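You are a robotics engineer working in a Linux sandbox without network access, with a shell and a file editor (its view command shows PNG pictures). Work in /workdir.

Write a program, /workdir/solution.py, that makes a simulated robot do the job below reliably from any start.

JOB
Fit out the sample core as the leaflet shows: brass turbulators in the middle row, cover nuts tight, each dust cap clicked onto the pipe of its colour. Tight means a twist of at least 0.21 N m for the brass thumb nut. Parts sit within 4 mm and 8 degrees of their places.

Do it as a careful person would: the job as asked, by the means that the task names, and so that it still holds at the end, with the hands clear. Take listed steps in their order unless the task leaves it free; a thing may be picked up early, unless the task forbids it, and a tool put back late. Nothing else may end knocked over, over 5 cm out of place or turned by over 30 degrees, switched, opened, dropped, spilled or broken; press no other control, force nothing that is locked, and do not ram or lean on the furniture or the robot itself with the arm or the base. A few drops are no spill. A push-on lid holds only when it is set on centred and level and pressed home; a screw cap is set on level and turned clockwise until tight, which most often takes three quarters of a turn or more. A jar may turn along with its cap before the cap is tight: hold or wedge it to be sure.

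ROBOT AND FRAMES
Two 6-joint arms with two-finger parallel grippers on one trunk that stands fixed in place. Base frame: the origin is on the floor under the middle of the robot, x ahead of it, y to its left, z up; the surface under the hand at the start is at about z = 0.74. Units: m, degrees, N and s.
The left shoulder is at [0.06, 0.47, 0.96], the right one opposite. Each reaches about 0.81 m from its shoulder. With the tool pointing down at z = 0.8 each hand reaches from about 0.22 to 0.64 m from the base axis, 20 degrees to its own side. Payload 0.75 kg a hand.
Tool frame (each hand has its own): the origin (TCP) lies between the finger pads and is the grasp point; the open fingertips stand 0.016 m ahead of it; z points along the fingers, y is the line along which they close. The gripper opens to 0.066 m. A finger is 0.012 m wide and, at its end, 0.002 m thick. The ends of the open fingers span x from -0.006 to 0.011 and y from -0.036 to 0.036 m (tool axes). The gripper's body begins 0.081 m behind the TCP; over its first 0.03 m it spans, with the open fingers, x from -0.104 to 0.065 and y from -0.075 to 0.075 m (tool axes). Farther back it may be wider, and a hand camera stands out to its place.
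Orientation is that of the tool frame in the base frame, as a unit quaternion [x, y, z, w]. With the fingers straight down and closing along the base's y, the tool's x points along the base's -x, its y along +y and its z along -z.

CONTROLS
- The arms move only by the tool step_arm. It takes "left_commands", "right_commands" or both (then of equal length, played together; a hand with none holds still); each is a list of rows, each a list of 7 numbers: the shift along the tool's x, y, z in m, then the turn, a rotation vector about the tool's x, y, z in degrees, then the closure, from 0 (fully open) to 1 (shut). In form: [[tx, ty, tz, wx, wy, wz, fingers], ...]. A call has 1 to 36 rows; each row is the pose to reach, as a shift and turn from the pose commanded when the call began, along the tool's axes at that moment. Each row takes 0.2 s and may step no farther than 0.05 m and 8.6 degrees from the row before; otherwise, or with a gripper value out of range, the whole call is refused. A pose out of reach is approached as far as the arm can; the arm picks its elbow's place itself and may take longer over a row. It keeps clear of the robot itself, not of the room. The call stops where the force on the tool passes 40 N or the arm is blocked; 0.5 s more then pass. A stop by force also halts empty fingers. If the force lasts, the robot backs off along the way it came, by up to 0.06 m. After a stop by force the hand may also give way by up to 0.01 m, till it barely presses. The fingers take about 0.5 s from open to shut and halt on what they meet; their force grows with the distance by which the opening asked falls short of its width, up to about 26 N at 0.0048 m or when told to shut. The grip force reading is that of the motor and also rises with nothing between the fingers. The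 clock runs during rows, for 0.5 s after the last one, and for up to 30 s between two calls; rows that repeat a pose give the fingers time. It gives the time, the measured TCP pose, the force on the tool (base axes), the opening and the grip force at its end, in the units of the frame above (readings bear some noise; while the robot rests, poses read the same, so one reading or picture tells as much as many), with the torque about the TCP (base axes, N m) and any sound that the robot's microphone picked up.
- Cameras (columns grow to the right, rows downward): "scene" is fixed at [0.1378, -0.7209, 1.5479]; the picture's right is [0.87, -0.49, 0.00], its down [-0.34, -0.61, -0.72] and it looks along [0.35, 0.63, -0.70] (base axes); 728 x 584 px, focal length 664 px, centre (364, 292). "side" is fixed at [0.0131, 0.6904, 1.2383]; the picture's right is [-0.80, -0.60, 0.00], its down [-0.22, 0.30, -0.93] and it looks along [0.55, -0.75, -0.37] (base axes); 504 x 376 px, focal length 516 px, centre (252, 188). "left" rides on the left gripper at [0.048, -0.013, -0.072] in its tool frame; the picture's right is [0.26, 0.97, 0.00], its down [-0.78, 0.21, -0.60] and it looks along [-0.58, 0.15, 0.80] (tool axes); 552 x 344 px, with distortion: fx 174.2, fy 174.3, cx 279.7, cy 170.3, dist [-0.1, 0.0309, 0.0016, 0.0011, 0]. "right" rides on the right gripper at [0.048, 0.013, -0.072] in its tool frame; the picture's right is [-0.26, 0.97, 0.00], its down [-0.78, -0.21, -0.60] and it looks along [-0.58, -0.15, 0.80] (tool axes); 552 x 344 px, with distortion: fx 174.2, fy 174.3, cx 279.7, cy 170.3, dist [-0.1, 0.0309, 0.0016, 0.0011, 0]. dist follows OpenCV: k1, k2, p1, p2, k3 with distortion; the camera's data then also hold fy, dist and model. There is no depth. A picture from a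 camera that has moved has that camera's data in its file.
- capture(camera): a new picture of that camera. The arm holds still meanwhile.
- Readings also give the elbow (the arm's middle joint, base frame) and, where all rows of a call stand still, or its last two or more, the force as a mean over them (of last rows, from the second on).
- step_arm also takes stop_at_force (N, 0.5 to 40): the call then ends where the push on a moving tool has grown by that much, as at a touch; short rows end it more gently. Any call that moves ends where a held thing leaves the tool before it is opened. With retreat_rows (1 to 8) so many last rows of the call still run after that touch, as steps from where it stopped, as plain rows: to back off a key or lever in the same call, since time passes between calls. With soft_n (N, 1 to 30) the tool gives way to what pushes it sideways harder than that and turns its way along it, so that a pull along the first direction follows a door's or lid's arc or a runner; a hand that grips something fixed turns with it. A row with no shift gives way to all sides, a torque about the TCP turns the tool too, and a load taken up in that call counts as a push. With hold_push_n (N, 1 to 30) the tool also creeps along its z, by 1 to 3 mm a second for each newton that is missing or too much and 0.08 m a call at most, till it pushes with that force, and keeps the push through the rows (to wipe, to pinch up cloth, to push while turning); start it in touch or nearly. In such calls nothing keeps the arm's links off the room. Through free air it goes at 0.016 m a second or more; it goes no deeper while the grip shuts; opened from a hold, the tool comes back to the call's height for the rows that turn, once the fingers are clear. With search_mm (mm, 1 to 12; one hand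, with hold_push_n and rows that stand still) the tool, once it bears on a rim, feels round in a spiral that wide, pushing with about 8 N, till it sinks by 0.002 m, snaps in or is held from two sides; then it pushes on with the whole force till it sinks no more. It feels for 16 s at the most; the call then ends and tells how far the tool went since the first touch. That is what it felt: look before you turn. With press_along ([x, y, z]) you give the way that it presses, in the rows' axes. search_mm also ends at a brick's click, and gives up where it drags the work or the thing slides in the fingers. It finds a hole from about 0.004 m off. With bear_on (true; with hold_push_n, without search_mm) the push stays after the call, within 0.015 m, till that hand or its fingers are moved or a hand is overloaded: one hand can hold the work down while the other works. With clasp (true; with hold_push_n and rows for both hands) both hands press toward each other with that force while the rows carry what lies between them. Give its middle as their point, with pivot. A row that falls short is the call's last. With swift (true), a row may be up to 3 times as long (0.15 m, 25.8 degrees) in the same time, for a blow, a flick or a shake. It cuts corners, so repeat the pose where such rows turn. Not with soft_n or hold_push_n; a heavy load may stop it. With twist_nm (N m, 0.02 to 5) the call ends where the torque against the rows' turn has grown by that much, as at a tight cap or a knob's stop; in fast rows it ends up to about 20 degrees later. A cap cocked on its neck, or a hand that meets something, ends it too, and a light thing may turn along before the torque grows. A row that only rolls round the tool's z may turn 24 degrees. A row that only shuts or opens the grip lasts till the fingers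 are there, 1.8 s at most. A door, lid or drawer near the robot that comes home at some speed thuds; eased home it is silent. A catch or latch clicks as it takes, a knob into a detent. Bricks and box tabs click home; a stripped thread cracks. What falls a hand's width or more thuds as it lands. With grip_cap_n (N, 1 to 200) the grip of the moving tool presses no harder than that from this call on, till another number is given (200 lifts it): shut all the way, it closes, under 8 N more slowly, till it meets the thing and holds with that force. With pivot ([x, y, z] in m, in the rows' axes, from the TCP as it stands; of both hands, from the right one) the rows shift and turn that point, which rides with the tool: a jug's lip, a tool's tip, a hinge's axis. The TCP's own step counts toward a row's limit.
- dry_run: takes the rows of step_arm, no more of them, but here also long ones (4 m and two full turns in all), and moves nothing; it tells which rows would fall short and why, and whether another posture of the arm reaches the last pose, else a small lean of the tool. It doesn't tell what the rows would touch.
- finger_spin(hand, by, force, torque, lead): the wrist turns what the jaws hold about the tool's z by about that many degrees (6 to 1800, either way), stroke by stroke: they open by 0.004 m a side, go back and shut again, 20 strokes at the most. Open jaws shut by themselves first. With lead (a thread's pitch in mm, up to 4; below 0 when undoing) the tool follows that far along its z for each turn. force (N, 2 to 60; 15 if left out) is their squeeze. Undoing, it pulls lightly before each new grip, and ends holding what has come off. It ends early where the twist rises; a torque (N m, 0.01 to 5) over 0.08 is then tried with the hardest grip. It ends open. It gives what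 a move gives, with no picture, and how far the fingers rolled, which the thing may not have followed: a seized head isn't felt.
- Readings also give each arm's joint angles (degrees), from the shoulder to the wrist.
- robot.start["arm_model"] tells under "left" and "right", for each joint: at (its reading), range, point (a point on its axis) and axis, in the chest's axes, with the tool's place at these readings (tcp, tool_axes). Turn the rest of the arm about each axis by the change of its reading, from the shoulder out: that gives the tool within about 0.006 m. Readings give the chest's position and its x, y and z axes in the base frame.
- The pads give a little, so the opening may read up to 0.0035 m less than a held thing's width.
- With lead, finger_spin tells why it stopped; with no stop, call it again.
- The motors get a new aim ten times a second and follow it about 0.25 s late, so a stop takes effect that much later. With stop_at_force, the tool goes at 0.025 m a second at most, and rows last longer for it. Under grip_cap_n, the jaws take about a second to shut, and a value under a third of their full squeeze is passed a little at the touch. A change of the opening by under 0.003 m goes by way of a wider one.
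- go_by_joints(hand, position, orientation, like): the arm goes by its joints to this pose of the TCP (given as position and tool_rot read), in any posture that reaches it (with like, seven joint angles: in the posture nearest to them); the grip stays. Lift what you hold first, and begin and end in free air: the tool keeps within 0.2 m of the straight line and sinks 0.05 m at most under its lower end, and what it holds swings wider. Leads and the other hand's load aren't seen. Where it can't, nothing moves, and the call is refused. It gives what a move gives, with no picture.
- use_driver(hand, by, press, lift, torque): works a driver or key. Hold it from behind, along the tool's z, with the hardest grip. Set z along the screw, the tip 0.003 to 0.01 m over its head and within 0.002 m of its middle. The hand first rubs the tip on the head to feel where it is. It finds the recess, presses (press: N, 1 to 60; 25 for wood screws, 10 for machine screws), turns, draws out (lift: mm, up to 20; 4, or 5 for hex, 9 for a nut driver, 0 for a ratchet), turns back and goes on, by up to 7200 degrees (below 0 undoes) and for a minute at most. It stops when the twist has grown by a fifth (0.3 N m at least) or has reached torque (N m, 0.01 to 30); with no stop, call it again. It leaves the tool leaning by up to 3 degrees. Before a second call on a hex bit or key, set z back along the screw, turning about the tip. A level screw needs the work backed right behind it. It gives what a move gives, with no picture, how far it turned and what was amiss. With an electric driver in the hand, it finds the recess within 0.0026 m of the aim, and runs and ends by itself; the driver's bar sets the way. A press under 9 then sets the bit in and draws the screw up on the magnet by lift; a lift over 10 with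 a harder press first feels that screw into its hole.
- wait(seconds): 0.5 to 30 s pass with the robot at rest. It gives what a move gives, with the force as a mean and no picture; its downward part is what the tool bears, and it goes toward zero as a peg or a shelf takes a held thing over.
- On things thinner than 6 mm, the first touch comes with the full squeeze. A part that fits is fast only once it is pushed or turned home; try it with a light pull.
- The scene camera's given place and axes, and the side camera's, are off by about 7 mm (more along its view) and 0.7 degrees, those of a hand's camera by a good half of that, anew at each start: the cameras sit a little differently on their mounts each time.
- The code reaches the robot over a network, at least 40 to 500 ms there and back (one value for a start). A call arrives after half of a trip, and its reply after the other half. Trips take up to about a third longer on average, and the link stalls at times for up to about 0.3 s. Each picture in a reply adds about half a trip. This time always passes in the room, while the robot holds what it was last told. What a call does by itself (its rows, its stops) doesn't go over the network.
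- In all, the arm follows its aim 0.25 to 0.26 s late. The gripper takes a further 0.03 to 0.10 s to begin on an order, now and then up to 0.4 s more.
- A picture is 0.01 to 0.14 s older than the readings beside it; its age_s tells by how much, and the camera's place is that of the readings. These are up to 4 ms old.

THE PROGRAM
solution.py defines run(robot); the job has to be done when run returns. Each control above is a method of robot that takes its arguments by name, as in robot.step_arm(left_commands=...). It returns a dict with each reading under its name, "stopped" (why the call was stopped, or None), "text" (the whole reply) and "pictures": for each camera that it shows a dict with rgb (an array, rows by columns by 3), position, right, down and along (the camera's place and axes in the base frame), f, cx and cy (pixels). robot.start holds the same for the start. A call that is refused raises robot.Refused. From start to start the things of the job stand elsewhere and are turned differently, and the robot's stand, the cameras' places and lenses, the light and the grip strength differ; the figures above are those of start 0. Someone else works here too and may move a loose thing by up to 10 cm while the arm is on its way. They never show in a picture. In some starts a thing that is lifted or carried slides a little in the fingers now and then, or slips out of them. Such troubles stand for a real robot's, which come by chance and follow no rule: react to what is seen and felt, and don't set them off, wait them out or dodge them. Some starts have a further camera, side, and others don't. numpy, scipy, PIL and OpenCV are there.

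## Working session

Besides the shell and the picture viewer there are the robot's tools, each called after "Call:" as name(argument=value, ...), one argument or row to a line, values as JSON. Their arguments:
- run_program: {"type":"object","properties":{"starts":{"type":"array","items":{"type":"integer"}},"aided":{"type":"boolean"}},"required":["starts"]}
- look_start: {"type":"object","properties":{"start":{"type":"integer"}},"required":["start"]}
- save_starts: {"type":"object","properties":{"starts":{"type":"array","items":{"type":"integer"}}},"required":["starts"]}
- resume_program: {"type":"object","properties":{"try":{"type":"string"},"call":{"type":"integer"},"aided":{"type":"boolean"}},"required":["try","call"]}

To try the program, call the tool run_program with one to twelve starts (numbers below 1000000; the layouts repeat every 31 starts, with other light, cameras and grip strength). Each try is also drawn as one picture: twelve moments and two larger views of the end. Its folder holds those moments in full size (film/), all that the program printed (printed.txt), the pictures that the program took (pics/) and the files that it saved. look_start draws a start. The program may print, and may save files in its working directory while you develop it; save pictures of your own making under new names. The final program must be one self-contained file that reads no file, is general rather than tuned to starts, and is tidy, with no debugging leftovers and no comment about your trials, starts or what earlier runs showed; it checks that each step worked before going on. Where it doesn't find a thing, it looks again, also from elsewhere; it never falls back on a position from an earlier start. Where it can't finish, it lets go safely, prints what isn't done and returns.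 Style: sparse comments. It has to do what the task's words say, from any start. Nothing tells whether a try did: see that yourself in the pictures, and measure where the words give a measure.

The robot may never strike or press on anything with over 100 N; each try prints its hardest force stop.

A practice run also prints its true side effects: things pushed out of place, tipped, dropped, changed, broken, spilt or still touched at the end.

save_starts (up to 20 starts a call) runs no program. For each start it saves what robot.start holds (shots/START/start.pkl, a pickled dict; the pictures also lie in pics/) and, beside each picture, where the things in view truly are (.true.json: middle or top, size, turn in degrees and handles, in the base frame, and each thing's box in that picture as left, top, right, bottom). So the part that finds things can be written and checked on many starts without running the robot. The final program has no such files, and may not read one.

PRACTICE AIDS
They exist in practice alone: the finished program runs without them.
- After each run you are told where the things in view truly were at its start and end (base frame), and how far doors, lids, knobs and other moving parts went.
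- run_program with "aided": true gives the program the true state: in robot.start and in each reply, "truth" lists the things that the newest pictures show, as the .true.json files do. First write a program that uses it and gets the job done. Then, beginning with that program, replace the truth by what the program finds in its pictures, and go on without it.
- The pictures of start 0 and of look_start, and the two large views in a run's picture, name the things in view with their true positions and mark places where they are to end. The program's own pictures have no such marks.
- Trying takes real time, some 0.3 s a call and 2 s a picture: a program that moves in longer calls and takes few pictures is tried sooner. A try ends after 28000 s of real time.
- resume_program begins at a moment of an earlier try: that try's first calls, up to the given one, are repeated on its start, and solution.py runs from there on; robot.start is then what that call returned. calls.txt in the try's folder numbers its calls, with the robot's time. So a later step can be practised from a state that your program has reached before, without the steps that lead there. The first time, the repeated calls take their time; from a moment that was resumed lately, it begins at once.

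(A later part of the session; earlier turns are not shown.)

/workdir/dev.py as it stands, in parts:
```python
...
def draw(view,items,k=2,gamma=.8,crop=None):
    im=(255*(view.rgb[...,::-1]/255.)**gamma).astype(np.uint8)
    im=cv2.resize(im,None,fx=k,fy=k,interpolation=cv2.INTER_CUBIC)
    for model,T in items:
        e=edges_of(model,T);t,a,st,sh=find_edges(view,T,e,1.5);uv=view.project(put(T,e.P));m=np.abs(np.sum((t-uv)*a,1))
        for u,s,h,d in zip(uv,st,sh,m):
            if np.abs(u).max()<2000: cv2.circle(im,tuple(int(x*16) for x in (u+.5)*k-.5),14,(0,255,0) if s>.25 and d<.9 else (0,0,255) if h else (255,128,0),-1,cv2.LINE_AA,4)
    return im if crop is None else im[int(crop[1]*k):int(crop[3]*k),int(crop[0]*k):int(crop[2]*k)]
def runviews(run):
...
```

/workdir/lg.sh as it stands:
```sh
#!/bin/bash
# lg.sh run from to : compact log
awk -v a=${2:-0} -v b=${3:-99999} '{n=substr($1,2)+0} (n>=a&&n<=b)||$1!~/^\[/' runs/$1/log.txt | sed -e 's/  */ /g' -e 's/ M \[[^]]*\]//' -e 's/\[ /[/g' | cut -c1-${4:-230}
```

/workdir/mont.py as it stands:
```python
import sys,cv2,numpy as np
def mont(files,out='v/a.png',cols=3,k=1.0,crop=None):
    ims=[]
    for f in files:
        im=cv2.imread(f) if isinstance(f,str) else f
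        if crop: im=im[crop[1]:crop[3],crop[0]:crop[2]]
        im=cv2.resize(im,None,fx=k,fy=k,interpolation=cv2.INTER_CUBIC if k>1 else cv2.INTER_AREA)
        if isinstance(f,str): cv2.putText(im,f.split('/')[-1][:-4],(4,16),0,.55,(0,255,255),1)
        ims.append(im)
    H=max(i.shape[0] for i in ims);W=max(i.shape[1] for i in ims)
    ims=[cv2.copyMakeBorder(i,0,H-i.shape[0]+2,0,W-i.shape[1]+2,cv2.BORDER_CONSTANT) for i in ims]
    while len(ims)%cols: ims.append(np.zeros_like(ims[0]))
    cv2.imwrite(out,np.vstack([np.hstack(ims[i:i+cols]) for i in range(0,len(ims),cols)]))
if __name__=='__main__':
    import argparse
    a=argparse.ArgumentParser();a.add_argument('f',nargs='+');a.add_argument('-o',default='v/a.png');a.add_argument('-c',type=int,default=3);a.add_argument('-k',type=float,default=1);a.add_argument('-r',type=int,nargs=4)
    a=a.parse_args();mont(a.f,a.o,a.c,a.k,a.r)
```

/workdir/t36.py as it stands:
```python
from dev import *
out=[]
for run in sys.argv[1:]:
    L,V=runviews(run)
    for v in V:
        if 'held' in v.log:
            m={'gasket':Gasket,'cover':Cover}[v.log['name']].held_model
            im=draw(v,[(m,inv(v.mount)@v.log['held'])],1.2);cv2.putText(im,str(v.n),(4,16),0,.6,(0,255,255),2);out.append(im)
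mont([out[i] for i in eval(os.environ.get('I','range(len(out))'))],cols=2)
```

Call:
run_program(
  starts=[24,25,13],
  aided=true,
)

```text
start 24: the program ran to its end; ended at 143 s after 100 calls; force stops 0; side effects: hx cover is still touched; picture: runs/027_start24/film.png
truly, at the start (base frame, m): steel turbulator middle [0.464, 0.226, 0.786], turned -130.0 degrees; steel turbulator middle [0.423, 0.157, 0.786], turned -121.0 degrees; steel turbulator middle [0.504, 0.202, 0.786], turned -112.0 degrees; steel turbulator middle [0.483, 0.168, 0.786], turned -130.0 degrees; steel turbulator middle [0.523, 0.144, 0.786], turned -121.0 degrees; steel turbulator middle [0.502, 0.11, 0.786], turned -112.0 degrees; steel turbulator middle [0.583, 0.154, 0.786], turned -130.0 degrees; steel turbulator middle [0.562, 0.12, 0.786], turned -121.0 degrees; brass turbulator middle [0.444, 0.191, 0.786], turned -112.0 degrees; brass turbulator middle [0.462, 0.133, 0.786], turned -130.0 degrees; brass turbulator middle [0.543, 0.178, 0.786], turned -121.0 degrees; header gasket middle [0.535, -0.446, 0.757], turned -55.0 degrees; header cover middle [0.73, -0.38, 0.765], turned -84.0 degrees; brass thumb nut middle [0.535, -0.277, 0.747], turned -108.0 degrees; brass thumb nut middle [0.433, -0.215, 0.747], turned -66.0 degrees; red dust cap middle [0.336, -0.211, 0.748], turned -152.0 degrees
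truly, at the end (base frame, m): steel turbulator middle [0.464, 0.226, 0.786], turned -130.0 degrees; steel turbulator middle [0.423, 0.157, 0.786], turned -121.0 degrees; steel turbulator middle [0.504, 0.202, 0.786], turned -112.0 degrees; steel turbulator middle [0.483, 0.168, 0.786], turned -130.0 degrees; steel turbulator middle [0.523, 0.144, 0.786], turned -121.0 degrees; steel turbulator middle [0.502, 0.11, 0.786], turned -112.0 degrees; steel turbulator middle [0.583, 0.154, 0.786], turned -130.0 degrees; steel turbulator middle [0.562, 0.12, 0.786], turned -121.0 degrees; brass turbulator middle [0.444, 0.191, 0.786], turned -112.0 degrees; brass turbulator middle [0.462, 0.133, 0.786], turned -130.0 degrees; brass turbulator middle [0.543, 0.178, 0.786], turned -121.0 degrees; header gasket middle [0.535, -0.12, 0.813], turned -90.0 degrees; header cover middle [0.541, -0.116, 0.852], turned -82.0 degrees; brass thumb nut middle [0.535, -0.277, 0.747], turned -108.0 degrees; brass thumb nut middle [0.433, -0.215, 0.747], turned -66.0 degrees; red dust cap middle [0.336, -0.211, 0.748], turned -152.0 degrees
<run_path>.Trouble: the cover does not go over the studs

start 25: the program ran to its end; ended at 273 s after 155 calls; force stops 1, the hardest at 40 N; side effects: none; picture: runs/027_start25/film.png
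truly, at the start (base frame, m): steel turbulator middle [0.464, 0.305, 0.786], turned -93.0 degrees; steel turbulator middle [0.472, 0.226, 0.786], turned -84.0 degrees; steel turbulator middle [0.509, 0.31, 0.786], turned -75.0 degrees; steel turbulator middle [0.513, 0.27, 0.786], turned -93.0 degrees; steel turbulator middle [0.559, 0.275, 0.786], turned -84.0 degrees; steel turbulator middle [0.563, 0.235, 0.786], turned -75.0 degrees; steel turbulator middle [0.601, 0.319, 0.786], turned -93.0 degrees; steel turbulator middle [0.605, 0.279, 0.786], turned -84.0 degrees; brass turbulator middle [0.468, 0.265, 0.786], turned -75.0 degrees; brass turbulator middle [0.517, 0.23, 0.786], turned -93.0 degrees; brass turbulator middle [0.555, 0.315, 0.786], turned -84.0 degrees; header gasket middle [0.557, -0.317, 0.757], turned -102.0 degrees; header cover middle [0.734, -0.293, 0.765], turned -93.0 degrees; brass thumb nut middle [0.291, -0.086, 0.747], turned -125.0 degrees; brass thumb nut middle [0.478, -0.156, 0.747], turned -121.0 degrees; red dust cap middle [0.398, 0.036, 0.748], turned 58.0 degrees
truly, at the end (base frame, m): steel turbulator middle [0.464, 0.305, 0.786], turned -93.0 degrees; steel turbulator middle [0.472, 0.226, 0.786], turned -84.0 degrees; steel turbulator middle [0.509, 0.31, 0.786], turned -75.0 degrees; steel turbulator middle [0.513, 0.27, 0.786], turned -93.0 degrees; steel turbulator middle [0.559, 0.275, 0.786], turned -84.0 degrees; steel turbulator middle [0.563, 0.235, 0.786], turned -75.0 degrees; steel turbulator middle [0.601, 0.319, 0.786], turned -93.0 degrees; steel turbulator middle [0.605, 0.279, 0.786], turned -84.0 degrees; brass turbulator middle [0.468, 0.265, 0.786], turned -75.0 degrees; brass turbulator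 middle [0.517, 0.23, 0.786], turned -93.0 degrees; brass turbulator middle [0.555, 0.315, 0.786], turned -84.0 degrees; header gasket middle [0.535, -0.019, 0.813], turned -90.0 degrees; header cover middle [0.741, -0.294, 0.765], turned -94.0 degrees; brass thumb nut middle [0.291, -0.086, 0.747], turned -125.0 degrees; brass thumb nut middle [0.535, -0.105, 0.854], turned 140.0 degrees; red dust cap middle [0.398, 0.036, 0.748], turned 58.0 degrees
<run_path>.Trouble: a pose is out of reach

start 13: the program ran to its end; ended at 409 s after 217 calls; force stops 0; side effects: none; picture: runs/027_start13/film.png
truly, at the start (base frame, m): steel turbulator middle [0.457, 0.296, 0.786], turned -124.0 degrees; steel turbulator middle [0.423, 0.224, 0.786], turned -115.0 degrees; steel turbulator middle [0.499, 0.277, 0.786], turned -106.0 degrees; steel turbulator middle [0.482, 0.241, 0.786], turned -124.0 degrees; steel turbulator middle [0.523, 0.221, 0.786], turned -115.0 degrees; steel turbulator middle [0.506, 0.185, 0.786], turned -106.0 degrees; steel turbulator middle [0.582, 0.237, 0.786], turned -124.0 degrees; steel turbulator middle [0.565, 0.201, 0.786], turned -115.0 degrees; brass turbulator middle [0.44, 0.26, 0.786], turned -106.0 degrees; brass turbulator middle [0.465, 0.204, 0.786], turned -124.0 degrees; brass turbulator middle [0.54, 0.257, 0.786], turned -115.0 degrees; header gasket middle [0.384, -0.325, 0.757], turned -105.0 degrees; header cover middle [0.641, -0.344, 0.765], turned -93.0 degrees; brass thumb nut middle [0.365, -0.098, 0.747], turned -111.0 degrees; brass thumb nut middle [0.432, -0.103, 0.747], turned -119.0 degrees; red dust cap middle [0.35, -0.159, 0.748], turned -147.0 degrees
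truly, at the end (base frame, m): steel turbulator middle [0.457, 0.296, 0.786], turned -124.0 degrees; steel turbulator middle [0.423, 0.224, 0.786], turned -115.0 degrees; steel turbulator middle [0.499, 0.277, 0.786], turned -106.0 degrees; steel turbulator middle [0.482, 0.241, 0.786], turned -124.0 degrees; steel turbulator middle [0.523, 0.221, 0.786], turned -115.0 degrees; steel turbulator middle [0.506, 0.185, 0.786], turned -106.0 degrees; steel turbulator middle [0.582, 0.237, 0.786], turned -124.0 degrees; steel turbulator middle [0.565, 0.201, 0.786], turned -115.0 degrees; brass turbulator middle [0.44, 0.26, 0.786], turned -106.0 degrees; brass turbulator middle [0.465, 0.204, 0.786], turned -124.0 degrees; brass turbulator middle [0.54, 0.257, 0.786], turned -115.0 degrees; header gasket middle [0.534, -0.07, 0.813], turned -90.0 degrees; header cover middle [0.536, -0.069, 0.839], turned -90.0 degrees; brass thumb nut middle [0.535, -0.155, 0.852], turned -142.0 degrees; brass thumb nut middle [0.432, -0.103, 0.747], turned -119.0 degrees; red dust cap middle [0.35, -0.159, 0.748], turned -147.0 degrees
```

```bash
cd /workdir; ./lg.sh 027_start13 | grep -v ' mv ' | cut -c1-330 | grep -v '^\(left\|right\|chest\|time\)' | tail -70
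```

```text
[25] core [536.83 -76.11 814.35 0. 0. -0.84]
[27] True [('thumb nut', array([367.16, -101.4 , 755. ])), ('thumb nut', array([435.52, -107.58, 754.99])), ('red cap', array([351.52, -162.57, 757. ]))]
[29] PLAN gasket [383.86 -328.12 758. 0. 0. -16.27] [-11.47 -86.85 8.94] lean 6 az -0 draw [-0. -0. -0.]
[39] INHAND gasket [-0.24 0.22 -0. 0.48 -0.07 0. ] 80 1.00 holes [-126.82 -256.34 -42.76 -171. -250.49 -44.59] op 24.8
[42] INHAND gasket [-0.08 -0.04 0.32 0.26 0.02 0.05] 76 0.97 holes [-1.55 -1.07 22.73 -1.37 -1.07 21.75] op 24.8
[47] INHAND gasket [-0.06 -0.07 0.3 0.13 0.14 0.02] 73 0.94 holes [-0.47 -0.5 8.79 -0.16 -0.49 8.75] op 24.8
[54] INHAND gasket [0.1 -0.07 -0.02 0.22 -0.28 -0.05] 74 0.93 holes [1.94 0.07 -5.52 1.62 0.07 -6.82] op 24.8
[56] INHAND gasket [0.04 0.1 -0.24 -0.26 0.12 -0.05] 75 0.95 holes [0.39 -0.22 -21.86 0.05 -0.22 -21.19] op 24.8
[62] PLAN cover [640.75 -351.21 765. 0. 0. -4.28] [-2. -1.15 21.45] lean 27 az 30 draw [-0.04 -0.01 -0. ]
[66] PLAN cover [551.5 -345.93 765. 0. 0. -17.56] [-1.3 -1.3 21.51] lean 24 az 45 draw [-0. -0. -0.]
[76] INHAND cover [0.14 -0.8 0.03 0.21 -0.24 -0.24] 98 0.75 holes [43.93 -276.29 -60.12 -6.03 -268.79 -60.24] op 42.2
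[79] INHAND cover [0.01 -0.07 -0.07 -0.09 0.09 0.05] 96 0.74 holes [-1.05 0.35 23.22 -0.57 0.35 21.7 ] op 42.2
[82] INHAND cover [0.02 0.02 -0.05 -0.03 0.01 0.03] 89 0.68 holes [-0.51 0.24 9.26 -0.65 0.24 9.47] op 42.2
[89] INHAND cover [-0.06 0.05 0.03 0.05 -0.1 -0.06] 99 0.76 holes [2.4 1.18 -7.2 2.63 1.19 -9.07] op 42.2
[91] INHAND cover [0. -0.03 0.02 -0. 0.04 -0.01] 98 0.75 holes [2.72 1.35 -19.59 2.53 1.36 -21.08] op 42.2
[93] INHAND cover [-0.28 -0.32 0.11 -1.04 1.46 0.16] 91 0.73 holes [3. 1.41 -21.53 2.74 1.41 -21.78] op 42.2
[95] INHAND cover [-0.55 -0.26 0.34 -1.07 1.61 -0.09] 86 0.70 holes [2.32 1.73 -21.2 2.07 1.73 -21.5 ] op 42.2
[97] INHAND cover [-0.15 -0.19 0.35 -1.29 2. -0.48] 69 0.57 holes [3.52 2.1 -22.5 1.47 2.11 -22.11] op 42.6
[99] INHAND cover [-1.16 -0.79 0.59 -0.82 0.13 0.3 ] 84 0.72 holes [1.07 0.27 -33.44 0.95 0.27 -33.06] op 42.3
[103] arcs [(0, 135), (3, 135), (6, 135), (9, 135), (12, 135), (15, 135), (18, 135), (21, 135), (24, 135), (27, 135), (30, 135), (33, 135), (36, 135), (39, 135), (42, 63), (45, 57), (48, 54), (51, 54), (54, 57)]
[103] NUTPLAN -7.5 18.0 50.19533537033151 [367.16 -101.4 755. ] False
[111] PICK True [([363.0, -98.0, 783.0], -111.0, 0), ([432.0, -103.0, 747.0], -119.0, 0)]
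[112] NUTHAND [-0.52 0.02 0.81 -0.15 -1.29 -0. ] 31 0.6458333333333334 [([363.0, -98.0, 783.0], -111.0, 0), ([432.0, -103.0, 747.0], -119.0, 0)] [365.59 -102.53 791.58]
[114] NUTHAND [-0.23 0.08 0.18 -0.07 0.15 0. ] 32 0.6666666666666666 [([535.0, -155.0, 882.0], -63.0, 1), ([432.0, -103.0, 747.0], -119.0, 0)] [536.03 -160.79 892.26]
[114] APPEARS [1.36 0.87 0.77] 118 0.59
[122] DOCK [-0.56 -0.04 0.18] op 26.5 [([535.0, -154.0, 856.0], -63.0, 1), ([432.0, -103.0, 747.0], -119.0, 0)]
[124] DOWN [-0.85 -0.46 -1.36] op 26.5 [([535.0, -155.0, 855.0], -63.0, 0), ([432.0, -103.0, 747.0], -119.0, 0)]
[126] DOWN [-0.76 -0.46 -1.46] op 26.5 [([535.0, -155.0, 855.0], -64.0, 0), ([432.0, -103.0, 747.0], -119.0, 0)]
[128] DOWN [-0.23 -0.3 -1.4 ] op 26.5 [([535.0, -155.0, 855.0], -64.0, 0), ([432.0, -103.0, 747.0], -119.0, 0)]
[130] STROKE [-0.02 -0.5 -2.14] op 26.5 [([535.0, -155.0, 854.0], 165.0, 0), ([432.0, -103.0, 747.0], -119.0, 0)]
[133] BACK [0.62 0.68 -0.42] op 37.3 [([535.0, -155.0, 854.0], 165.0, 0), ([432.0, -103.0, 747.0], -119.0, 0)]
[136] STROKE [1.09 -1.55 -0.71] op 26.8 [([535.0, -155.0, 854.0], 33.0, 0), ([432.0, -103.0, 747.0], -119.0, 0)]
[139] BACK [0.77 0.55 1.44] op 37.5 [([535.0, -155.0, 854.0], 33.0, 0), ([432.0, -103.0, 747.0], -119.0, 0)]
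[142] STROKE [1.18 -1.54 0.7 ] op 26.3 [([535.0, -155.0, 854.0], -104.0, 0), ([432.0, -103.0, 747.0], -119.0, 0)]
[145] BACK [1.32 0.66 2.17] op 37.5 [([535.0, -155.0, 854.0], -104.0, 0), ([432.0, -103.0, 747.0], -119.0, 0)]
[148] STROKE [0.66 -1.09 1.91] op 26.6 [([535.0, -155.0, 853.0], 123.0, 0), ([432.0, -103.0, 747.0], -119.0, 0)]
[151] BACK [0.73 0.68 3.69] op 37.7 [([535.0, -155.0, 853.0], 123.0, 0), ([432.0, -103.0, 747.0], -119.0, 0)]
[154] STROKE [1.51 -1.68 3.09] op 25.9 [([535.0, -155.0, 853.0], -15.0, 0), ([432.0, -103.0, 747.0], -119.0, 0)]
[157] BACK [1.37 0.49 4.7 ] op 36.9 [([535.0, -155.0, 853.0], -15.0, 0), ([432.0, -103.0, 747.0], -119.0, 0)]
[160] STROKE [1.29 -1.73 4.05] op 25.9 [([535.0, -155.0, 852.0], -139.0, 0), ([432.0, -103.0, 747.0], -119.0, 0)]
[163] BACK [1.46 0.81 5.64] op 38.2 [([535.0, -155.0, 852.0], -139.0, 0), ([432.0, -103.0, 747.0], -119.0, 0)]
[166] STROKE [0.77 1.38 7.93] op 0.0 [([535.0, -155.0, 852.0], -142.0, 0), ([432.0, -103.0, 747.0], -119.0, 0)]
[169] BACK [0.9 0.35 9.58] op 37.9 [([535.0, -155.0, 852.0], -142.0, 0), ([432.0, -103.0, 747.0], -119.0, 0)]
[172] STROKE [0.76 0.76 11.24] op 0.1 [([535.0, -155.0, 852.0], -142.0, 0), ([432.0, -103.0, 747.0], -119.0, 0)]
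[175] BACK [-0.43 0.65 12.3 ] op 38.2 [([535.0, -155.0, 852.0], -142.0, 0), ([432.0, -103.0, 747.0], -119.0, 0)]
[178] STROKE [0.94 0.25 14.98] op 0.3 [([535.0, -155.0, 852.0], -142.0, 0), ([432.0, -103.0, 747.0], -119.0, 0)]
[181] BACK [0.69 0.92 16.59] op 37.9 [([535.0, -155.0, 852.0], -142.0, 0), ([432.0, -103.0, 747.0], -119.0, 0)]
[184] STROKE [0.29 0.65 18.26] op 0.0 [([535.0, -155.0, 852.0], -142.0, 0), ([432.0, -103.0, 747.0], -119.0, 0)]
[187] BACK [0.64 0.41 19.69] op 38.0 [([535.0, -155.0, 852.0], -142.0, 0), ([432.0, -103.0, 747.0], -119.0, 0)]
[190] STROKE [0.77 0.54 21.91] op 0.0 [([535.0, -155.0, 852.0], -142.0, 0), ([432.0, -103.0, 747.0], -119.0, 0)]
[193] BACK [0.64 0.39 23.9 ] op 37.9 [([535.0, -155.0, 852.0], -142.0, 0), ([432.0, -103.0, 747.0], -119.0, 0)]
[196] STROKE [0.73 -0.23 25.31] op 0.0 [([535.0, -155.0, 852.0], -142.0, 0), ([432.0, -103.0, 747.0], -119.0, 0)]
[199] BACK [0.68 0.12 27.54] op 38.0 [([535.0, -155.0, 852.0], -142.0, 0), ([432.0, -103.0, 747.0], -119.0, 0)]
[202] STROKE [0.99 0.17 28.97] op 0.2 [([535.0, -155.0, 852.0], -142.0, 0), ([432.0, -103.0, 747.0], -119.0, 0)]
[205] BACK [0.4 0.77 30.8 ] op 38.0 [([535.0, -155.0, 852.0], -142.0, 0), ([432.0, -103.0, 747.0], -119.0, 0)]
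[208] STROKE [0.2 0.93 32.66] op 0.0 [([535.0, -155.0, 852.0], -142.0, 0), ([432.0, -103.0, 747.0], -119.0, 0)]
[211] BACK [0.52 0.8 34.95] op 38.1 [([535.0, -155.0, 852.0], -142.0, 0), ([432.0, -103.0, 747.0], -119.0, 0)]
```

```bash
cd /workdir; ./lg.sh 027_start25 | grep -v ' mv ' | cut -c1-260 | tail -60; ./lg.sh 027_start24 | grep -v ' mv ' | cut -c1-200 | head -30
```

```text
[25] core [524.23 -21.91 812.44 0. 0. 0.24]
[27] True [('thumb nut', array([279.45, -87.26, 755. ])), ('thumb nut', array([465.82, -156.89, 754.99])), ('red cap', array([385.42, 35.4 , 756.99]))]
[29] PLAN gasket [544.9 -320.05 758. 0. 0. -11.45] [-2.42 -86.85 9.5 ] lean 18 az -0 draw [-0. -0. -0.]
[39] INHAND gasket [0.11 -1.27 0.2 0.76 -0.12 0.12] 92 0.93 holes [34.13 -300.06 -43.44 1.37 -296.84 -46.29] op 25.2
[42] INHAND gasket [0.04 -0.07 -0.13 -0.07 0.02 -0.01] 97 0.98 holes [-1.6 -1.3 20.92 -0.39 -1.3 20.72] op 25.2
[45] INHAND gasket [-0.08 0.05 0.03 -0.02 0.01 0.05] 95 0.95 holes [0.01 0.07 10.19 0.15 0.07 10.3 ] op 25.2
[52] INHAND gasket [0.06 -0.13 0.38 0.41 -0.15 -0. ] 86 0.87 holes [-1.44 -1.09 -11.55 -1. -1.09 -12.13] op 25.2
[54] INHAND gasket [-0.04 0.04 0.12 0.06 -0.02 0.02] 82 0.83 holes [-1.02 -0.68 -22.26 -0.4 -0.68 -22.03] op 25.2
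[60] PLAN cover [721.68 -296.24 765. 0. 0. -2.43] [-3.79 -3.18 20.13] lean 45 az 40 draw [-0.11 -0.03 -0. ]
[70] >> step_arm stopped in row 9 (right hand): the held thing left the tool; the commanded pose is now the measured one ['stopped in row 9 (right hand): the held thing left the tool; the commanded pose is now the measured one']
[75] INHAND cover [-0.47 -0.02 -0.54 -0.6 -0.27 -0.04] 4 0.03 holes [152.4 -489.96 -19.81 89.51 -477.88 -22.36] op 0.0
[78] INHAND cover [-0.52 0.12 -0.06 0.29 -0.62 -0.72] 15 0.12 holes [7.12 1.79 46.79 3.7 1.87 42.56] op 0.0
[83] INHAND cover [0.57 -0.16 -1.03 -0.59 1.06 0.49] 27 0.22 holes [-0.2 -1.15 6.37 0.49 -1.12 9.05] op 0.0
[89] INHAND cover [0.18 0.09 -0.3 -0.32 -1.13 0.55] 40 0.31 holes [0.38 0.14 -9.74 1.54 0.14 -8.9 ] op 0.0
[91] INHAND cover [-0.37 -0.6 0.43 0.51 0.07 0.07] 19 0.16 holes [0.31 -2.18 -25.48 0.04 -2.18 -24.96] op 0.0
[93] INHAND cover [-1.7 0.72 -0.36 -0.15 -1.8 0.34] 45 0.38 holes [1.25 -1.18 -37.89 0.52 -1.18 -37.32] op 0.0
[97] arcs [(0, 0), (3, 0), (6, 87), (9, 123), (12, 135), (15, 135), (18, 135), (21, 135), (24, 135), (27, 135), (30, 135), (33, 135), (36, 135), (39, 135), (42, 135), (45, 60), (48, 57), (51, 54), (54, 57)]
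[97] NUTPLAN -7.5 18.0 37.65173847130575 [465.82 -156.89 754.99] False
[105] PICK True [([291.0, -86.0, 747.0], -125.0, 0), ([483.0, -152.0, 796.0], -122.0, 2)]
[106] NUTHAND [-0.82 -0.4 1.2 -0.26 0.37 -0. ] 28 0.5490196078431373 [([291.0, -86.0, 747.0], -125.0, 0), ([483.0, -152.0, 796.0], -122.0, 2)] [470.24 -155.68 804.59]
[108] NUTHAND [-0.19 -0.19 0.36 0.08 0.31 0. ] 29 0.5918367346938775 [([291.0, -86.0, 747.0], -125.0, 0), ([539.0, -103.0, 891.0], -59.0, 2)] [528.11 -106.07 900.55]
[108] APPEARS None 33 0.16417910447761194
[116] DOCK [-0.47 -0.11 0.55] op 26.6 [([291.0, -86.0, 747.0], -125.0, 0), ([535.0, -105.0, 855.0], -59.0, 0)]
[118] DOWN [-0.31 -0.07 0.71] op 26.6 [([291.0, -86.0, 747.0], -125.0, 0), ([535.0, -105.0, 855.0], -58.0, 0)]
[120] DOWN [-0.44 -0.22 1.03] op 26.6 [([291.0, -86.0, 747.0], -125.0, 0), ([535.0, -105.0, 855.0], -59.0, 0)]
[122] DOWN [-0.18 -0.22 0.33] op 26.6 [([291.0, -86.0, 747.0], -125.0, 0), ([535.0, -105.0, 855.0], -58.0, 0)]
[124] STROKE [2.49 -2.1 -4.87] op 26.6 [([291.0, -86.0, 747.0], -125.0, 0), ([535.0, -105.0, 855.0], 172.0, 0)]
[127] BACK [3.16 3.4 9.86] op 37.8 [([291.0, -86.0, 747.0], -125.0, 0), ([535.0, -105.0, 855.0], 176.0, 0)]
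[130] STROKE [4.67 2.58 22.28] op 0.0 [([291.0, -86.0, 747.0], -125.0, 0), ([535.0, -105.0, 854.0], 140.0, 0)]
[133] BACK [4.2 1.5 37.27] op 38.1 [([291.0, -86.0, 747.0], -125.0, 0), ([535.0, -105.0, 854.0], 140.0, 0)]
[136] STROKE [4.2 2.32 48.64] op 0.1 [([291.0, -86.0, 747.0], -125.0, 0), ([535.0, -105.0, 854.0], 140.0, 0)]
[139] BACK [3. 1.1 63.23] op 37.9 [([291.0, -86.0, 747.0], -125.0, 0), ([535.0, -105.0, 854.0], 140.0, 0)]
[142] STROKE [3.05 2.01 78.41] op 0.2 [([291.0, -86.0, 747.0], -125.0, 0), ([535.0, -105.0, 854.0], 140.0, 0)]
[145] BACK [2.72 1.27 93.24] op 37.9 [([291.0, -86.0, 747.0], -125.0, 0), ([535.0, -105.0, 854.0], 140.0, 0)]
[148] STROKE [1.87 1.6 107.88] op 0.0 [([291.0, -86.0, 747.0], -125.0, 0), ([535.0, -105.0, 854.0], 140.0, 0)]
[151] BACK [1.75 1.41 125.24] op 37.9 [([291.0, -86.0, 747.0], -125.0, 0), ([535.0, -105.0, 854.0], 140.0, 0)]
[152] >> step_arm stopped in row 1 (right hand): the force on the tool passed its limit at 40 N (the readings are from after the stop); the commanded pose is now the measured one ['stops so far: 1, the hardest at 40 N', 'stopped i
[153] >> step_arm None ['stops so far: 1, the hardest at 40 N']
[154] STROKE [1.84 1.58 123.58] op 0.0 [([291.0, -86.0, 747.0], -125.0, 0), ([535.0, -105.0, 854.0], 140.0, 0)]
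[155] >> step_arm None ['stops so far: 1, the hardest at 40 N']
[155] Traceback (most recent call last):
 File "solution.py", line 1615, in run
 try: body(_Rb(robot))
 ~~~~^^^^^^^^^^^^
 File "solution.py", line 1679, in body
 R.follow(R.joints([at(z,a) for a in arc[::2][::-1]]));show('BACK')
 ~~~~~~~~^^^^^^^^^^^^^^^^^^^^^^^^^^^^^^^^^^^
 File "solution.py", line 773, in joints
 q = self.chain.toward(T, path[-1] + self.offset, ease) - self.offset
 ~~~~~~~~~~~~~~~~~^^^^^^^^^^^^^^^^^^^^^^^^^^^^^^^^^
 File "solution.py", line 636, in toward
 raise Trouble("a pose is out of reach")
<run_path>.Trouble: a pose is out of reach

[25] core [533.95 -117.53 812.66 0. 0. 0.24]
[27] True [('thumb nut', array([432.66, -213.34, 754.99])), ('thumb nut', array([534.15, -275.03, 754.99])), ('red cap', array([335.06, -208.56, 756.99])), ('blue cap', array([381.75, -27.07, 757. ]))
[29] PLAN gasket [534.68 -443.39 758. 0. 0. 34.93] [1.26 -86.85 8.69] lean 3 az -0 draw [-0. 0. -0.]
[39] INHAND gasket [0.06 -0.32 -0.62 -0.28 0.2 0.06] 98 0.97 holes [-48.38 -341.55 -45.86 49.04 -310.86 -45.86] op 25.1
[42] INHAND gasket [-0.04 -0.15 0.3 0.2 0.16 0.08] 97 0.96 holes [-2.27 0.01 22.17 -1.52 0.02 20.79] op 25.1
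[47] INHAND gasket [-0.01 -0.02 0.05 -0. 0.11 0.01] 94 0.93 holes [0.17 -0.07 8.27 0.03 -0.07 7.47] op 25.1
[53] INHAND gasket [-0.06 0.06 -0.03 0.01 -0.12 0.04] 95 0.94 holes [-0.15 -0.19 -8.08 0.29 -0.19 -8.83] op 25.1
[55] INHAND gasket [0.07 -0.03 -0.33 -0.04 -0.2 -0.07] 96 0.95 holes [0.13 0.21 -20.88 0.45 0.21 -21.49] op 25.1
[61] PLAN cover [729.73 -377.49 765. 0. 0. 6.21] [-3.72 -1.74 20.74] lean 39 az 25 draw [-0.11 -0.01 -0. ]
[75] INHAND cover [0.51 -0.81 0.48 -0.07 0.17 0.31] 160 0.82 holes [94.8 -518.54 -60.51 42.15 -510.18 -59.11] op 43.3
[78] INHAND cover [-0. -0.14 -0.01 0.04 -0.2 0.12] 169 0.88 holes [-1.58 1.01 22.96 -1.13 1.02 21.19] op 43.3
[83] INHAND cover [0.02 -0.01 -0.05 -0.02 0.02 -0.02] 171 0.89 holes [0.97 -0.42 8.36 1.3 -0.42 7.99] op 43.3
[90] INHAND cover [-0.01 0. 0.01 0. 0. -0. ] 171 0.89 holes [0.38 1.62 -8.27 1.6 1.63 -9.27] op 43.3
[92] INHAND cover [-0.03 -0.08 -0.02 -0.18 0.25 0.04] 175 0.90 holes [-0.17 3.02 -19.69 3.05 3.05 -20.08] op 43.3
[94] INHAND cover [-0.4 -0.27 0.08 -1.44 2.21 0.43] 139 0.84 holes [2.49 6.48 -19.68 5.96 6.51 -20.13] op 43.3
[96] INHAND cover [-2.62 1.12 0.61 -1.82 3.47 -0.81] 77 0.47 holes [1.74 7.6 -19.83 1.08 7.61 -19.41] op 43.2
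[98] INHAND cover [-2.72 0.12 0.59 -1.8 4.07 0.93] 66 0.43 holes [-1.52 6.55 -19.84 3.6 6.63 -19.67] op 43.1
[100] INHAND cover [-1.32 1.67 0.19 -0.85 2.48 1.18] 48 0.32 holes [-2.17 7.31 -19.65 3.8 7.42 -20.84] op 42.3
[100] Traceback (most recent call last):
 File "solution.py", line 1615, in run
 try: body(_Rb(robot))
 ~~~~^^^^^^^^^^^^
 File "solution.py", line 1642, in body
 P(B).fit();B.regard(R,B.core[:3,3],.22)
 ~~~~~~~~^^
 File "solution.py", line 1506, in fit
 super().fit()
 ~~~~~~~~~~~^^
 File "solution.py", line 1468, in fit
 raise Trouble("the %s does not go over the studs" % self.name)
```

```bash
cd /workdir; ./lg.sh 027_start24 83 99 200; ./lg.sh 027_start25 60 75 200; grep -h INHAND.cover runs/026_start{4,14}/log.txt | sed 's/  */ /g'; grep -h INHAND.gasket runs/026_start{4,14}/log.txt | sed 's/  */ /g'
```

```text
[83] INHAND cover [0.02 -0.01 -0.05 -0.02 0.02 -0.02] 171 0.89 holes [0.97 -0.42 8.36 1.3 -0.42 7.99] op 43.3
[84] mv r 2 [530.75 -117.71 901.82] q [40. 29. 89. -22. 25. 28.] lag [0.15 -0.67 -0.43 -0.34 -0.04 0.29] F [0.8 0.9 -0.7] op 43.3 33.1 t 117.6 
[85] mv r 2 [530.56 -118.33 899.02] q [40. 29. 89. -23. 25. 28.] lag [-0.16 -0.54 -0.54 0.05 -0.01 -0.03] F [0.7 1. -1. ] op 43.3 33.0 t 118.6 
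[86] mv r 2 [530.14 -118.83 893.63] q [40. 30. 89. -23. 25. 29.] lag [-0.2 -0.78 -0.43 0.16 -0.46 -0.36] F [-2.8 -2.4 -2.6] op 43.3 33.0 t 119.6 
[87] mv r 2 [530.85 -118.73 893.13] q [40. 30. 89. -23. 25. 28.] lag [-0.18 -0.86 -0.21 -0.21 -0.85 -0.1 ] F [-0.4 -1. -1.4] op 43.3 33.2 t 120.5 
[88] mv r 2 [531.77 -118.24 894.32] q [40. 30. 89. -23. 25. 28.] lag [-0.11 -3.1 -0.03 -0.46 -0.86 0.29] F [5.3 5.2 -5.7] op 43.3 33.4 t 121.5 
[89] mv r 5 [531.06 -117.2 884.93] q [40. 30. 89. -24. 23. 30.] lag [0.08 -0.73 -0.26 -0.35 -0.47 0.27] F [1.2 0.5 -1. ] op 43.3 33.0 t 123.1 
[90] INHAND cover [-0.01 0. 0.01 0. 0. -0. ] 171 0.89 holes [0.38 1.62 -8.27 1.6 1.63 -9.27] op 43.3
[91] mv r 6 [531.19 -115.6 873.63] q [40. 32. 90. -26. 21. 32.] lag [-0.02 -0.5 -0.32 0.02 -0.1 0.46] F [-0.1 -1.2 0.2] op 43.3 32.5 t 125.0 
[92] INHAND cover [-0.03 -0.08 -0.02 -0.18 0.25 0.04] 175 0.90 holes [-0.17 3.02 -19.69 3.05 3.05 -20.08] op 43.3
[93] mv r 7 [534.23 -112.69 873.44] q [40. 32. 90. -29. 19. 35.] lag [-0.02 0.42 0.19 -0.14 -0.12 0.14] F [-2.5 -1.5 9.9] op 43.3 33.2 t 127.1 
[94] INHAND cover [-0.4 -0.27 0.08 -1.44 2.21 0.43] 139 0.84 holes [2.49 6.48 -19.68 5.96 6.51 -20.13] op 43.3
[95] mv r 23 [534.02 -113.02 872.64] q [40. 32. 93. -38. 15. 45.] lag [0.07 0.38 -0.33 0.07 0.22 -0.16] F [-4.2 -4.7 7.7] op 43.2 32.7 t 132.5 
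[96] INHAND cover [-2.62 1.12 0.61 -1.82 3.47 -0.81] 77 0.47 holes [1.74 7.6 -19.83 1.08 7.61 -19.41] op 43.2
[97] mv r 23 [535.65 -114.9 871.91] q [40. 31. 96. -57. 10. 63.] lag [0.18 0.39 -0.19 -0.56 0.25 0.4 ] F [-3.6 -2.7 6.7] op 43.1 32.1 t 137.8 
[98] INHAND cover [-2.72 0.12 0.59 -1.8 4.07 0.93] 66 0.43 holes [-1.52 6.55 -19.84 3.6 6.63 -19.67] op 43.1
[99] mv r 23 [535.17 -116.31 870.93] q [40. 31. 98. -95. 10. 101.] lag [0.06 0.63 -0.47 0.72 -0.22 -0.66] F [-3.3 -4.5 8.1] op 42.3 30.1 t 143.1 
 File "solution.py", line 1615, in run
 try: body(_Rb(robot))
 ~~~~^^^^^^^^^^^^
 File "solution.py", line 1642, in body
 P(B).fit();B.regard(R,B.core[:3,3],.22)
 ~~~~~~~~^^
 File "solution.py", line 1506, in fit
 super().fit()
 ~~~~~~~~~~~^^
 File "solution.py", line 1468, in fit
 raise Trouble("the %s does not go over the studs" % self.name)
<run_path>.Trouble: the cover does not go over the studs

[60] PLAN cover [721.68 -296.24 765. 0. 0. -2.43] [-3.79 -3.18 20.13] lean 45 az 40 draw [-0.11 -0.03 -0. ]
[61] mv r 10 [719.02 -298.79 837.56] q [9. 54. 58. 41. 29. -52.] lag [-0.12 -0.62 0.15 -0.18 -0.38 0.45] F [0.3 0. 1.5] op 60.3 0.1 t 95.5 
[63] mv r 4 [718.52 -299.05 821.24] q [9. 55. 58. 42. 29. -54.] lag [-0.16 -0.55 -0.47 0.11 -0.28 -0.01] F [-5.9 -0.4 3.2] op 60.3 0.1 t 97.5 
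[64] mv r 4 [718.48 -298.76 806.54] q [9. 57. 58. 44. 27. -56.] lag [-0.17 -0.45 -0.88 -0.32 0.02 0.35] F [-6.6 -1. 2.5] op 60.3 0.0 t 99.1 
[65] mv r 3 [718.22 -298.72 795.26] q [9. 58. 58. 45. 27. -57.] lag [-0.19 -0.38 -1.25 -0.66 0.22 0.59] F [-7.9 -0.6 4.1] op 60.3 0.1 t 100.5 
[66] mv r 3 [720.28 -298.64 789.77] q [9. 59. 57. 45. 27. -57.] lag [-0.2 -0.59 -0.67 -0.01 -0.02 0.17] F [-8.9 -1.2 2.8] op 60.3 0.1 t 101.8 
[67] mv r 2 [719.67 -300.02 787.58] q [9. 59. 57. 45. 26. -57.] lag [-0.18 -0.62 -0.14 0.69 0.05 -0.57] F [-5.8 -1.2 2.1] op 60.3 0.1 t 103.0 
[68] mv r 2 [719.57 -298.19 788.4 ] q [9. 59. 57. 46. 27. -58.] lag [0.15 -0.66 0.11 0.21 -0.37 -0.17] F [-2.2 0.3 1.5] op 60.3 0.0 t 104.2 
[69] mv r 5 [719.47 -297.07 788.63] q [9. 59. 57. 46. 27. -59.] lag [0.08 -0.67 0.12 -0.06 -0.37 0.38] F [1.2 -0.4 3.3] op 43.1 19.9 t 106.2 
[70] >> step_arm stopped in row 9 (right hand): the held thing left the tool; the commanded pose is now the measured one ['stopped in row 9 (right hand): the held thing left the tool; the commanded po
[70] mv r 8 [736.4 -295.27 827.17] q [9. 59. 51. 40. 30. -52.] lag [0. 0. 0. 0. 0. 0.] F [6.8 0. -0.4] op 0.0 16.0 t 108.8 
[71] mv r 11 [755.07 -511.43 821.52] q [-9. 59. 52. 41. 30. -52.] lag [-0.17 -0.17 -0.65 -0.64 0.2 0.35] F [2.8 -0.6 -0.9] op 0.0 15.9 t 111.8 
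[72] mv r 10 [740.53 -508.85 787.4 ] q [-9. 59. 58. 47. 26. -59.] lag [-0.18 -0.66 -0.49 -0.73 0.16 0.17] F [8.8 -1.9 -2.1] op 0.0 16.3 t 114.6 
[73] mv r 16 [635.09 -502.39 801.07] q [-11. 40. 95. 88. 19. -104.] lag [-0.26 -1.18 -0.31 -2.2 -0.32 1.46] F [6.8 -0.2 -4.4] op 0.0 15.5 t 118.6 
[74] mv r 7 [639.6 -505.39 873.08] q [-11. 32. 96. 74. 19. -89.] lag [-0.23 -0.93 -1.26 -2.17 0.38 1.67] F [2. 1.2 -3.7] op 0.0 15.5 t 120.8 
[75] INHAND cover [-0.47 -0.02 -0.54 -0.6 -0.27 -0.04] 4 0.03 holes [152.4 -489.96 -19.81 89.51 -477.88 -22.36] op 0.0
 File "solution.py", line 1615, in run
 try: body(_Rb(robot))
 ~~~~^^^^^^^^^^^^
 File "solution.py", line 1679, in body
 R.follow(R.joints([at(z,a) for a in arc[::2][::-1]]));show('BACK')
 ~~~~~~~~^^^^^^^^^^^^^^^^^^^^^^^^^^^^^^^^^^^
 File "solution.py", line 773, in joints
 q = self.chain.toward(T, path[-1] + self.offset, ease) - self.offset
 ~~~~~~~~~~~~~~~~~^^^^^^^^^^^^^^^^^^^^^^^^^^^^^^^^^
 File "solution.py", line 636, in toward
 raise Trouble("a pose is out of reach")
<run_path>.Trouble: a pose is out of reach

[87] INHAND cover [ 1.2 -0.81 0.39 0.62 -0.37 -0.06] 82 0.66 holes [ 35.26 -475.59 -62.05 -16.29 -467.57 -60.08] op 42.3
[90] INHAND cover [-1.51 -0.3 0.07 0.19 0.7 0.05] 33 0.27 holes [-6.22 -0.77 19.4 -5.41 -0.76 18.85] op 42.3
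[95] INHAND cover [ 0.27 0.05 -0.91 0.44 -0.07 0.05] 38 0.31 holes [ 0.24 3.28 11.69 0.82 3.29 9.2 ] op 42.3
[102] INHAND cover [ 0.18 -0.95 -0.45 0.92 -0.18 0.39] 56 0.47 holes [ -1.34 0.84 -8.51 0.88 0.88 -11.97] op 42.3
[104] INHAND cover [ 0.03 -0.09 0.22 1.17 -0.86 0.41] 51 0.44 holes [ 1.35 2.88 -14.36 2.31 2.98 -20.3 ] op 42.2
[106] INHAND cover [ 1.31 1.37 -3.05 -0.87 -1.14 -0.64] 87 0.69 holes [ 5.42 4.55 -20.11 2.03 4.59 -20.38] op 42.2
[108] INHAND cover [-0.14 -0.12 0.01 -0.75 0.58 -0.15] 87 0.69 holes [ 1.45 5.89 -20.03 1.89 5.89 -20.21] op 42.4
[110] INHAND cover [-0.26 -0.34 0.04 -1.47 1.28 -0.11] 85 0.65 holes [ 2.65 5. -20.53 2.51 5. -20.69] op 42.4
[112] INHAND cover [ 0.07 0.44 0.94 -0.9 2.19 -0.16] 32 0.24 holes [ 2.37 2.36 -25.83 2.74 2.37 -24.37] op 42.5
[114] INHAND cover [-1.05 -1.32 -0.64 -0.91 -0. 1.03] 80 0.60 holes [ -0.85 1.06 -33.38 1.74 1.08 -33.44] op 42.5
[72] INHAND cover [ 0.19 -0.1 0.5 0.07 0.16 -0.18] 102 0.80 holes [ 63.95 -279.59 -58.08 69.54 -279.5 -57.99] op 43.7
[75] INHAND cover [ 0.03 -0.23 -0.03 0.08 -0.01 0.08] 92 0.72 holes [-2.02 -0.71 22.64 -1.62 -0.7 21.2 ] op 43.7
[79] INHAND cover [ 0.04 -0.01 -0.06 -0.03 -0.02 0.02] 92 0.72 holes [0.25 0.13 8.33 0.12 0.13 8.59] op 43.7
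[86] INHAND cover [-0.02 -0.05 0.05 0.06 -0.05 0.02] 95 0.75 holes [ 1.45 1.29 -8.08 0.96 1.29 -8.45] op 43.7
[88] INHAND cover [-0.03 0.06 0.06 0.02 -0.01 -0.01] 92 0.72 holes [ 1.36 1.37 -21.25 1.17 1.37 -21.97] op 43.7
[90] INHAND cover [-1.44 -0.79 0.7 -1.01 3.29 0.92] 90 0.72 holes [ 0.77 1.53 -21.6 0.94 1.53 -21.96] op 43.8
[92] INHAND cover [-1.76 -0.83 0.69 -1.55 2.84 1.15] 89 0.74 holes [ 0.62 1.28 -21.52 1.64 1.28 -21.03] op 43.8
[94] INHAND cover [-1.87 -0.85 1.24 -0.23 0.03 0.49] 83 0.70 holes [ -0.76 0.56 -33.16 0.47 0.56 -33.4 ] op 43.7
[47] INHAND gasket [ 0.44 -0.63 0.11 -0.04 0.12 0.03] 128 0.89 holes [ -53.97 -274.26 -45.66 -52.96 -274.26 -45.1 ] op 25.0
[50] INHAND gasket [ 0.75 -0.22 -0.18 0.02 -0.1 0.04] 127 0.88 holes [-2.65 -2.32 18.79 -2.37 -2.32 17.87] op 25.0
[55] INHAND gasket [ 0.58 -0.41 -0.17 0.05 -0.06 0.35] 128 0.90 holes [ 2.42 0.12 11.13 2.75 0.12 10.47] op 25.0
[62] INHAND gasket [-0.5 0. 0.08 -0. 0.09 0.05] 127 0.89 holes [ 0.53 -0.6 -3.58 1.18 -0.6 -3.94] op 25.0
[64] INHAND gasket [ 0.08 0.11 -0.04 -0.04 -0.05 -0.08] 129 0.90 holes [ 0.59 -0.82 -9.23 1.04 -0.82 -9.07] op 25.0
[66] INHAND gasket [ 0.23 0. 0.04 0. -0.1 0.05] 120 0.83 holes [ 1.45 0.22 -16.7 1.41 0.22 -17.24] op 25.0
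[40] INHAND gasket [-0.14 0.36 0.28 0.17 -0.07 0.01] 91 0.99 holes [-179.6 -284.29 -43.9 -149.64 -281.62 -43.72] op 24.9
[43] INHAND gasket [-0.06 -0.06 0.1 0.07 0.03 0.03] 90 0.98 holes [-2.62 -0.45 22.09 -1.57 -0.44 20.9 ] op 24.9
[47] INHAND gasket [-0.04 0.02 0.15 0.11 0.02 0.03] 91 0.99 holes [-0.4 -0.34 7.43 -0.38 -0.34 6.96] op 24.9
[53] INHAND gasket [ 0.04 -0.03 0.19 0.29 -0.25 0. ] 85 0.92 holes [ 0.47 -0.4 -7.38 0.48 -0.4 -7.94] op 24.9
[55] INHAND gasket [-0.01 -0.02 -0.07 -0.03 -0. 0.02] 87 0.95 holes [ 0.34 -0.06 -19.36 0.7 -0.06 -19.9 ] op 24.9
```

```bash
cd /workdir; I='(6,7,8,9,10,11)' python t36.py 027_start24
```

```text
(no output)
```

View /workdir/v/a.png

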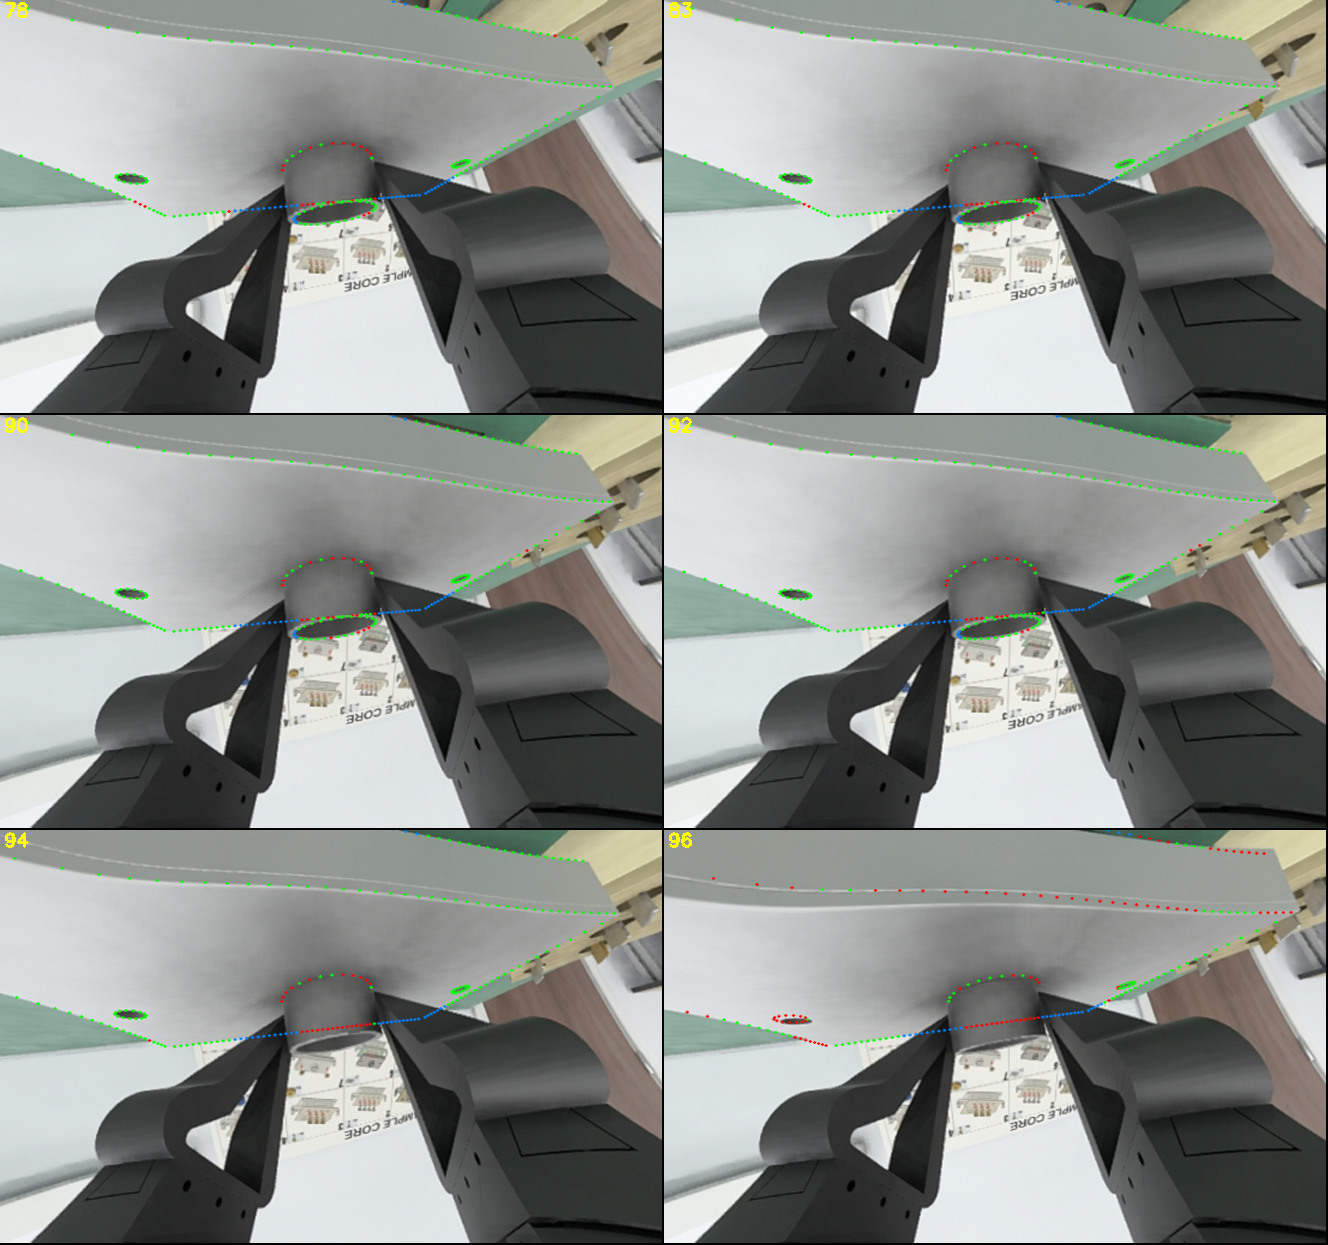

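```bash
cd /workdir; ls runs/027_start25/film; grep -h ' mv ' runs/027_start25/log.txt | sed 's/  */ /g' | awk '{print $1,$(NF-4),$(NF-3),$(NF-2),$(NF-1),$NF}' | sed -n '28,62p' | tr '\n' ';'; for r in 026_start4 026_start14 027_start13 027_start24; do grep -h 'op 4[23]' runs/$r/log.txt | grep ' mv ' | head -1 | sed 's/.*op/op/'; done; cat > t42.py <<'E'
from dev import *
L,V=runviews('027_start25')
mont([draw(v,[],1.3) for v in V if v.n in(62,75)]+sorted(glob.glob('runs/027_start25/film/*'))[4:6],cols=2)
E
python t42.py
```

```text
00_0s.png
01_19s.png
02_40s.png
03_57s.png
04_75s.png
05_95s.png
06_115s.png
07_135s.png
08_161s.png
09_194s.png
10_240s.png
11_273s.png
[47] op 25.2 19.7 t 73.1;[48] op 25.2 20.1 t 74.3;[49] op 25.2 20.1 t 75.5;[50] op 25.2 20.1 t 76.7;[51] op 25.2 19.8 t 78.4;[53] op 25.2 20.0 t 80.6;[55] op 34.4 0.1 t 82.6;[56] op 34.4 0.1 t 84.8;[57] op 34.4 0.1 t 87.5;[59] op 34.4 0.1 t 91.5;[61] op 60.3 0.1 t 95.5;[63] op 60.3 0.1 t 97.5;[64] op 60.3 0.0 t 99.1;[65] op 60.3 0.1 t 100.5;[66] op 60.3 0.1 t 101.8;[67] op 60.3 0.1 t 103.0;[68] op 60.3 0.0 t 104.2;[69] op 43.1 19.9 t 106.2;[70] op 0.0 16.0 t 108.8;[71] op 0.0 15.9 t 111.8;[72] op 0.0 16.3 t 114.6;[73] op 0.0 15.5 t 118.6;[74] op 0.0 15.5 t 120.8;[76] op 0.0 15.8 t 124.8;[77] op 0.0 16.0 t 127.7;[79] op 0.0 15.6 t 130.1;[80] op 0.0 15.8 t 131.5;[81] op 0.0 15.7 t 132.7;[82] op 0.0 15.5 t 133.8;[84] op 0.0 15.7 t 135.4;[85] op 0.0 16.0 t 136.6;[86] op 0.0 16.3 t 137.8;[87] op 0.0 16.4 t 139.0;[88] op 0.0 16.2 t 140.8;[90] op 0.0 16.0 t 143.2;op 42.2 0.1 t 60.0 
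op 43.7 29.7 t 103.9 
op 42.1 0.1 t 46.9 
op 42.0 0.0 t 42.1 
```

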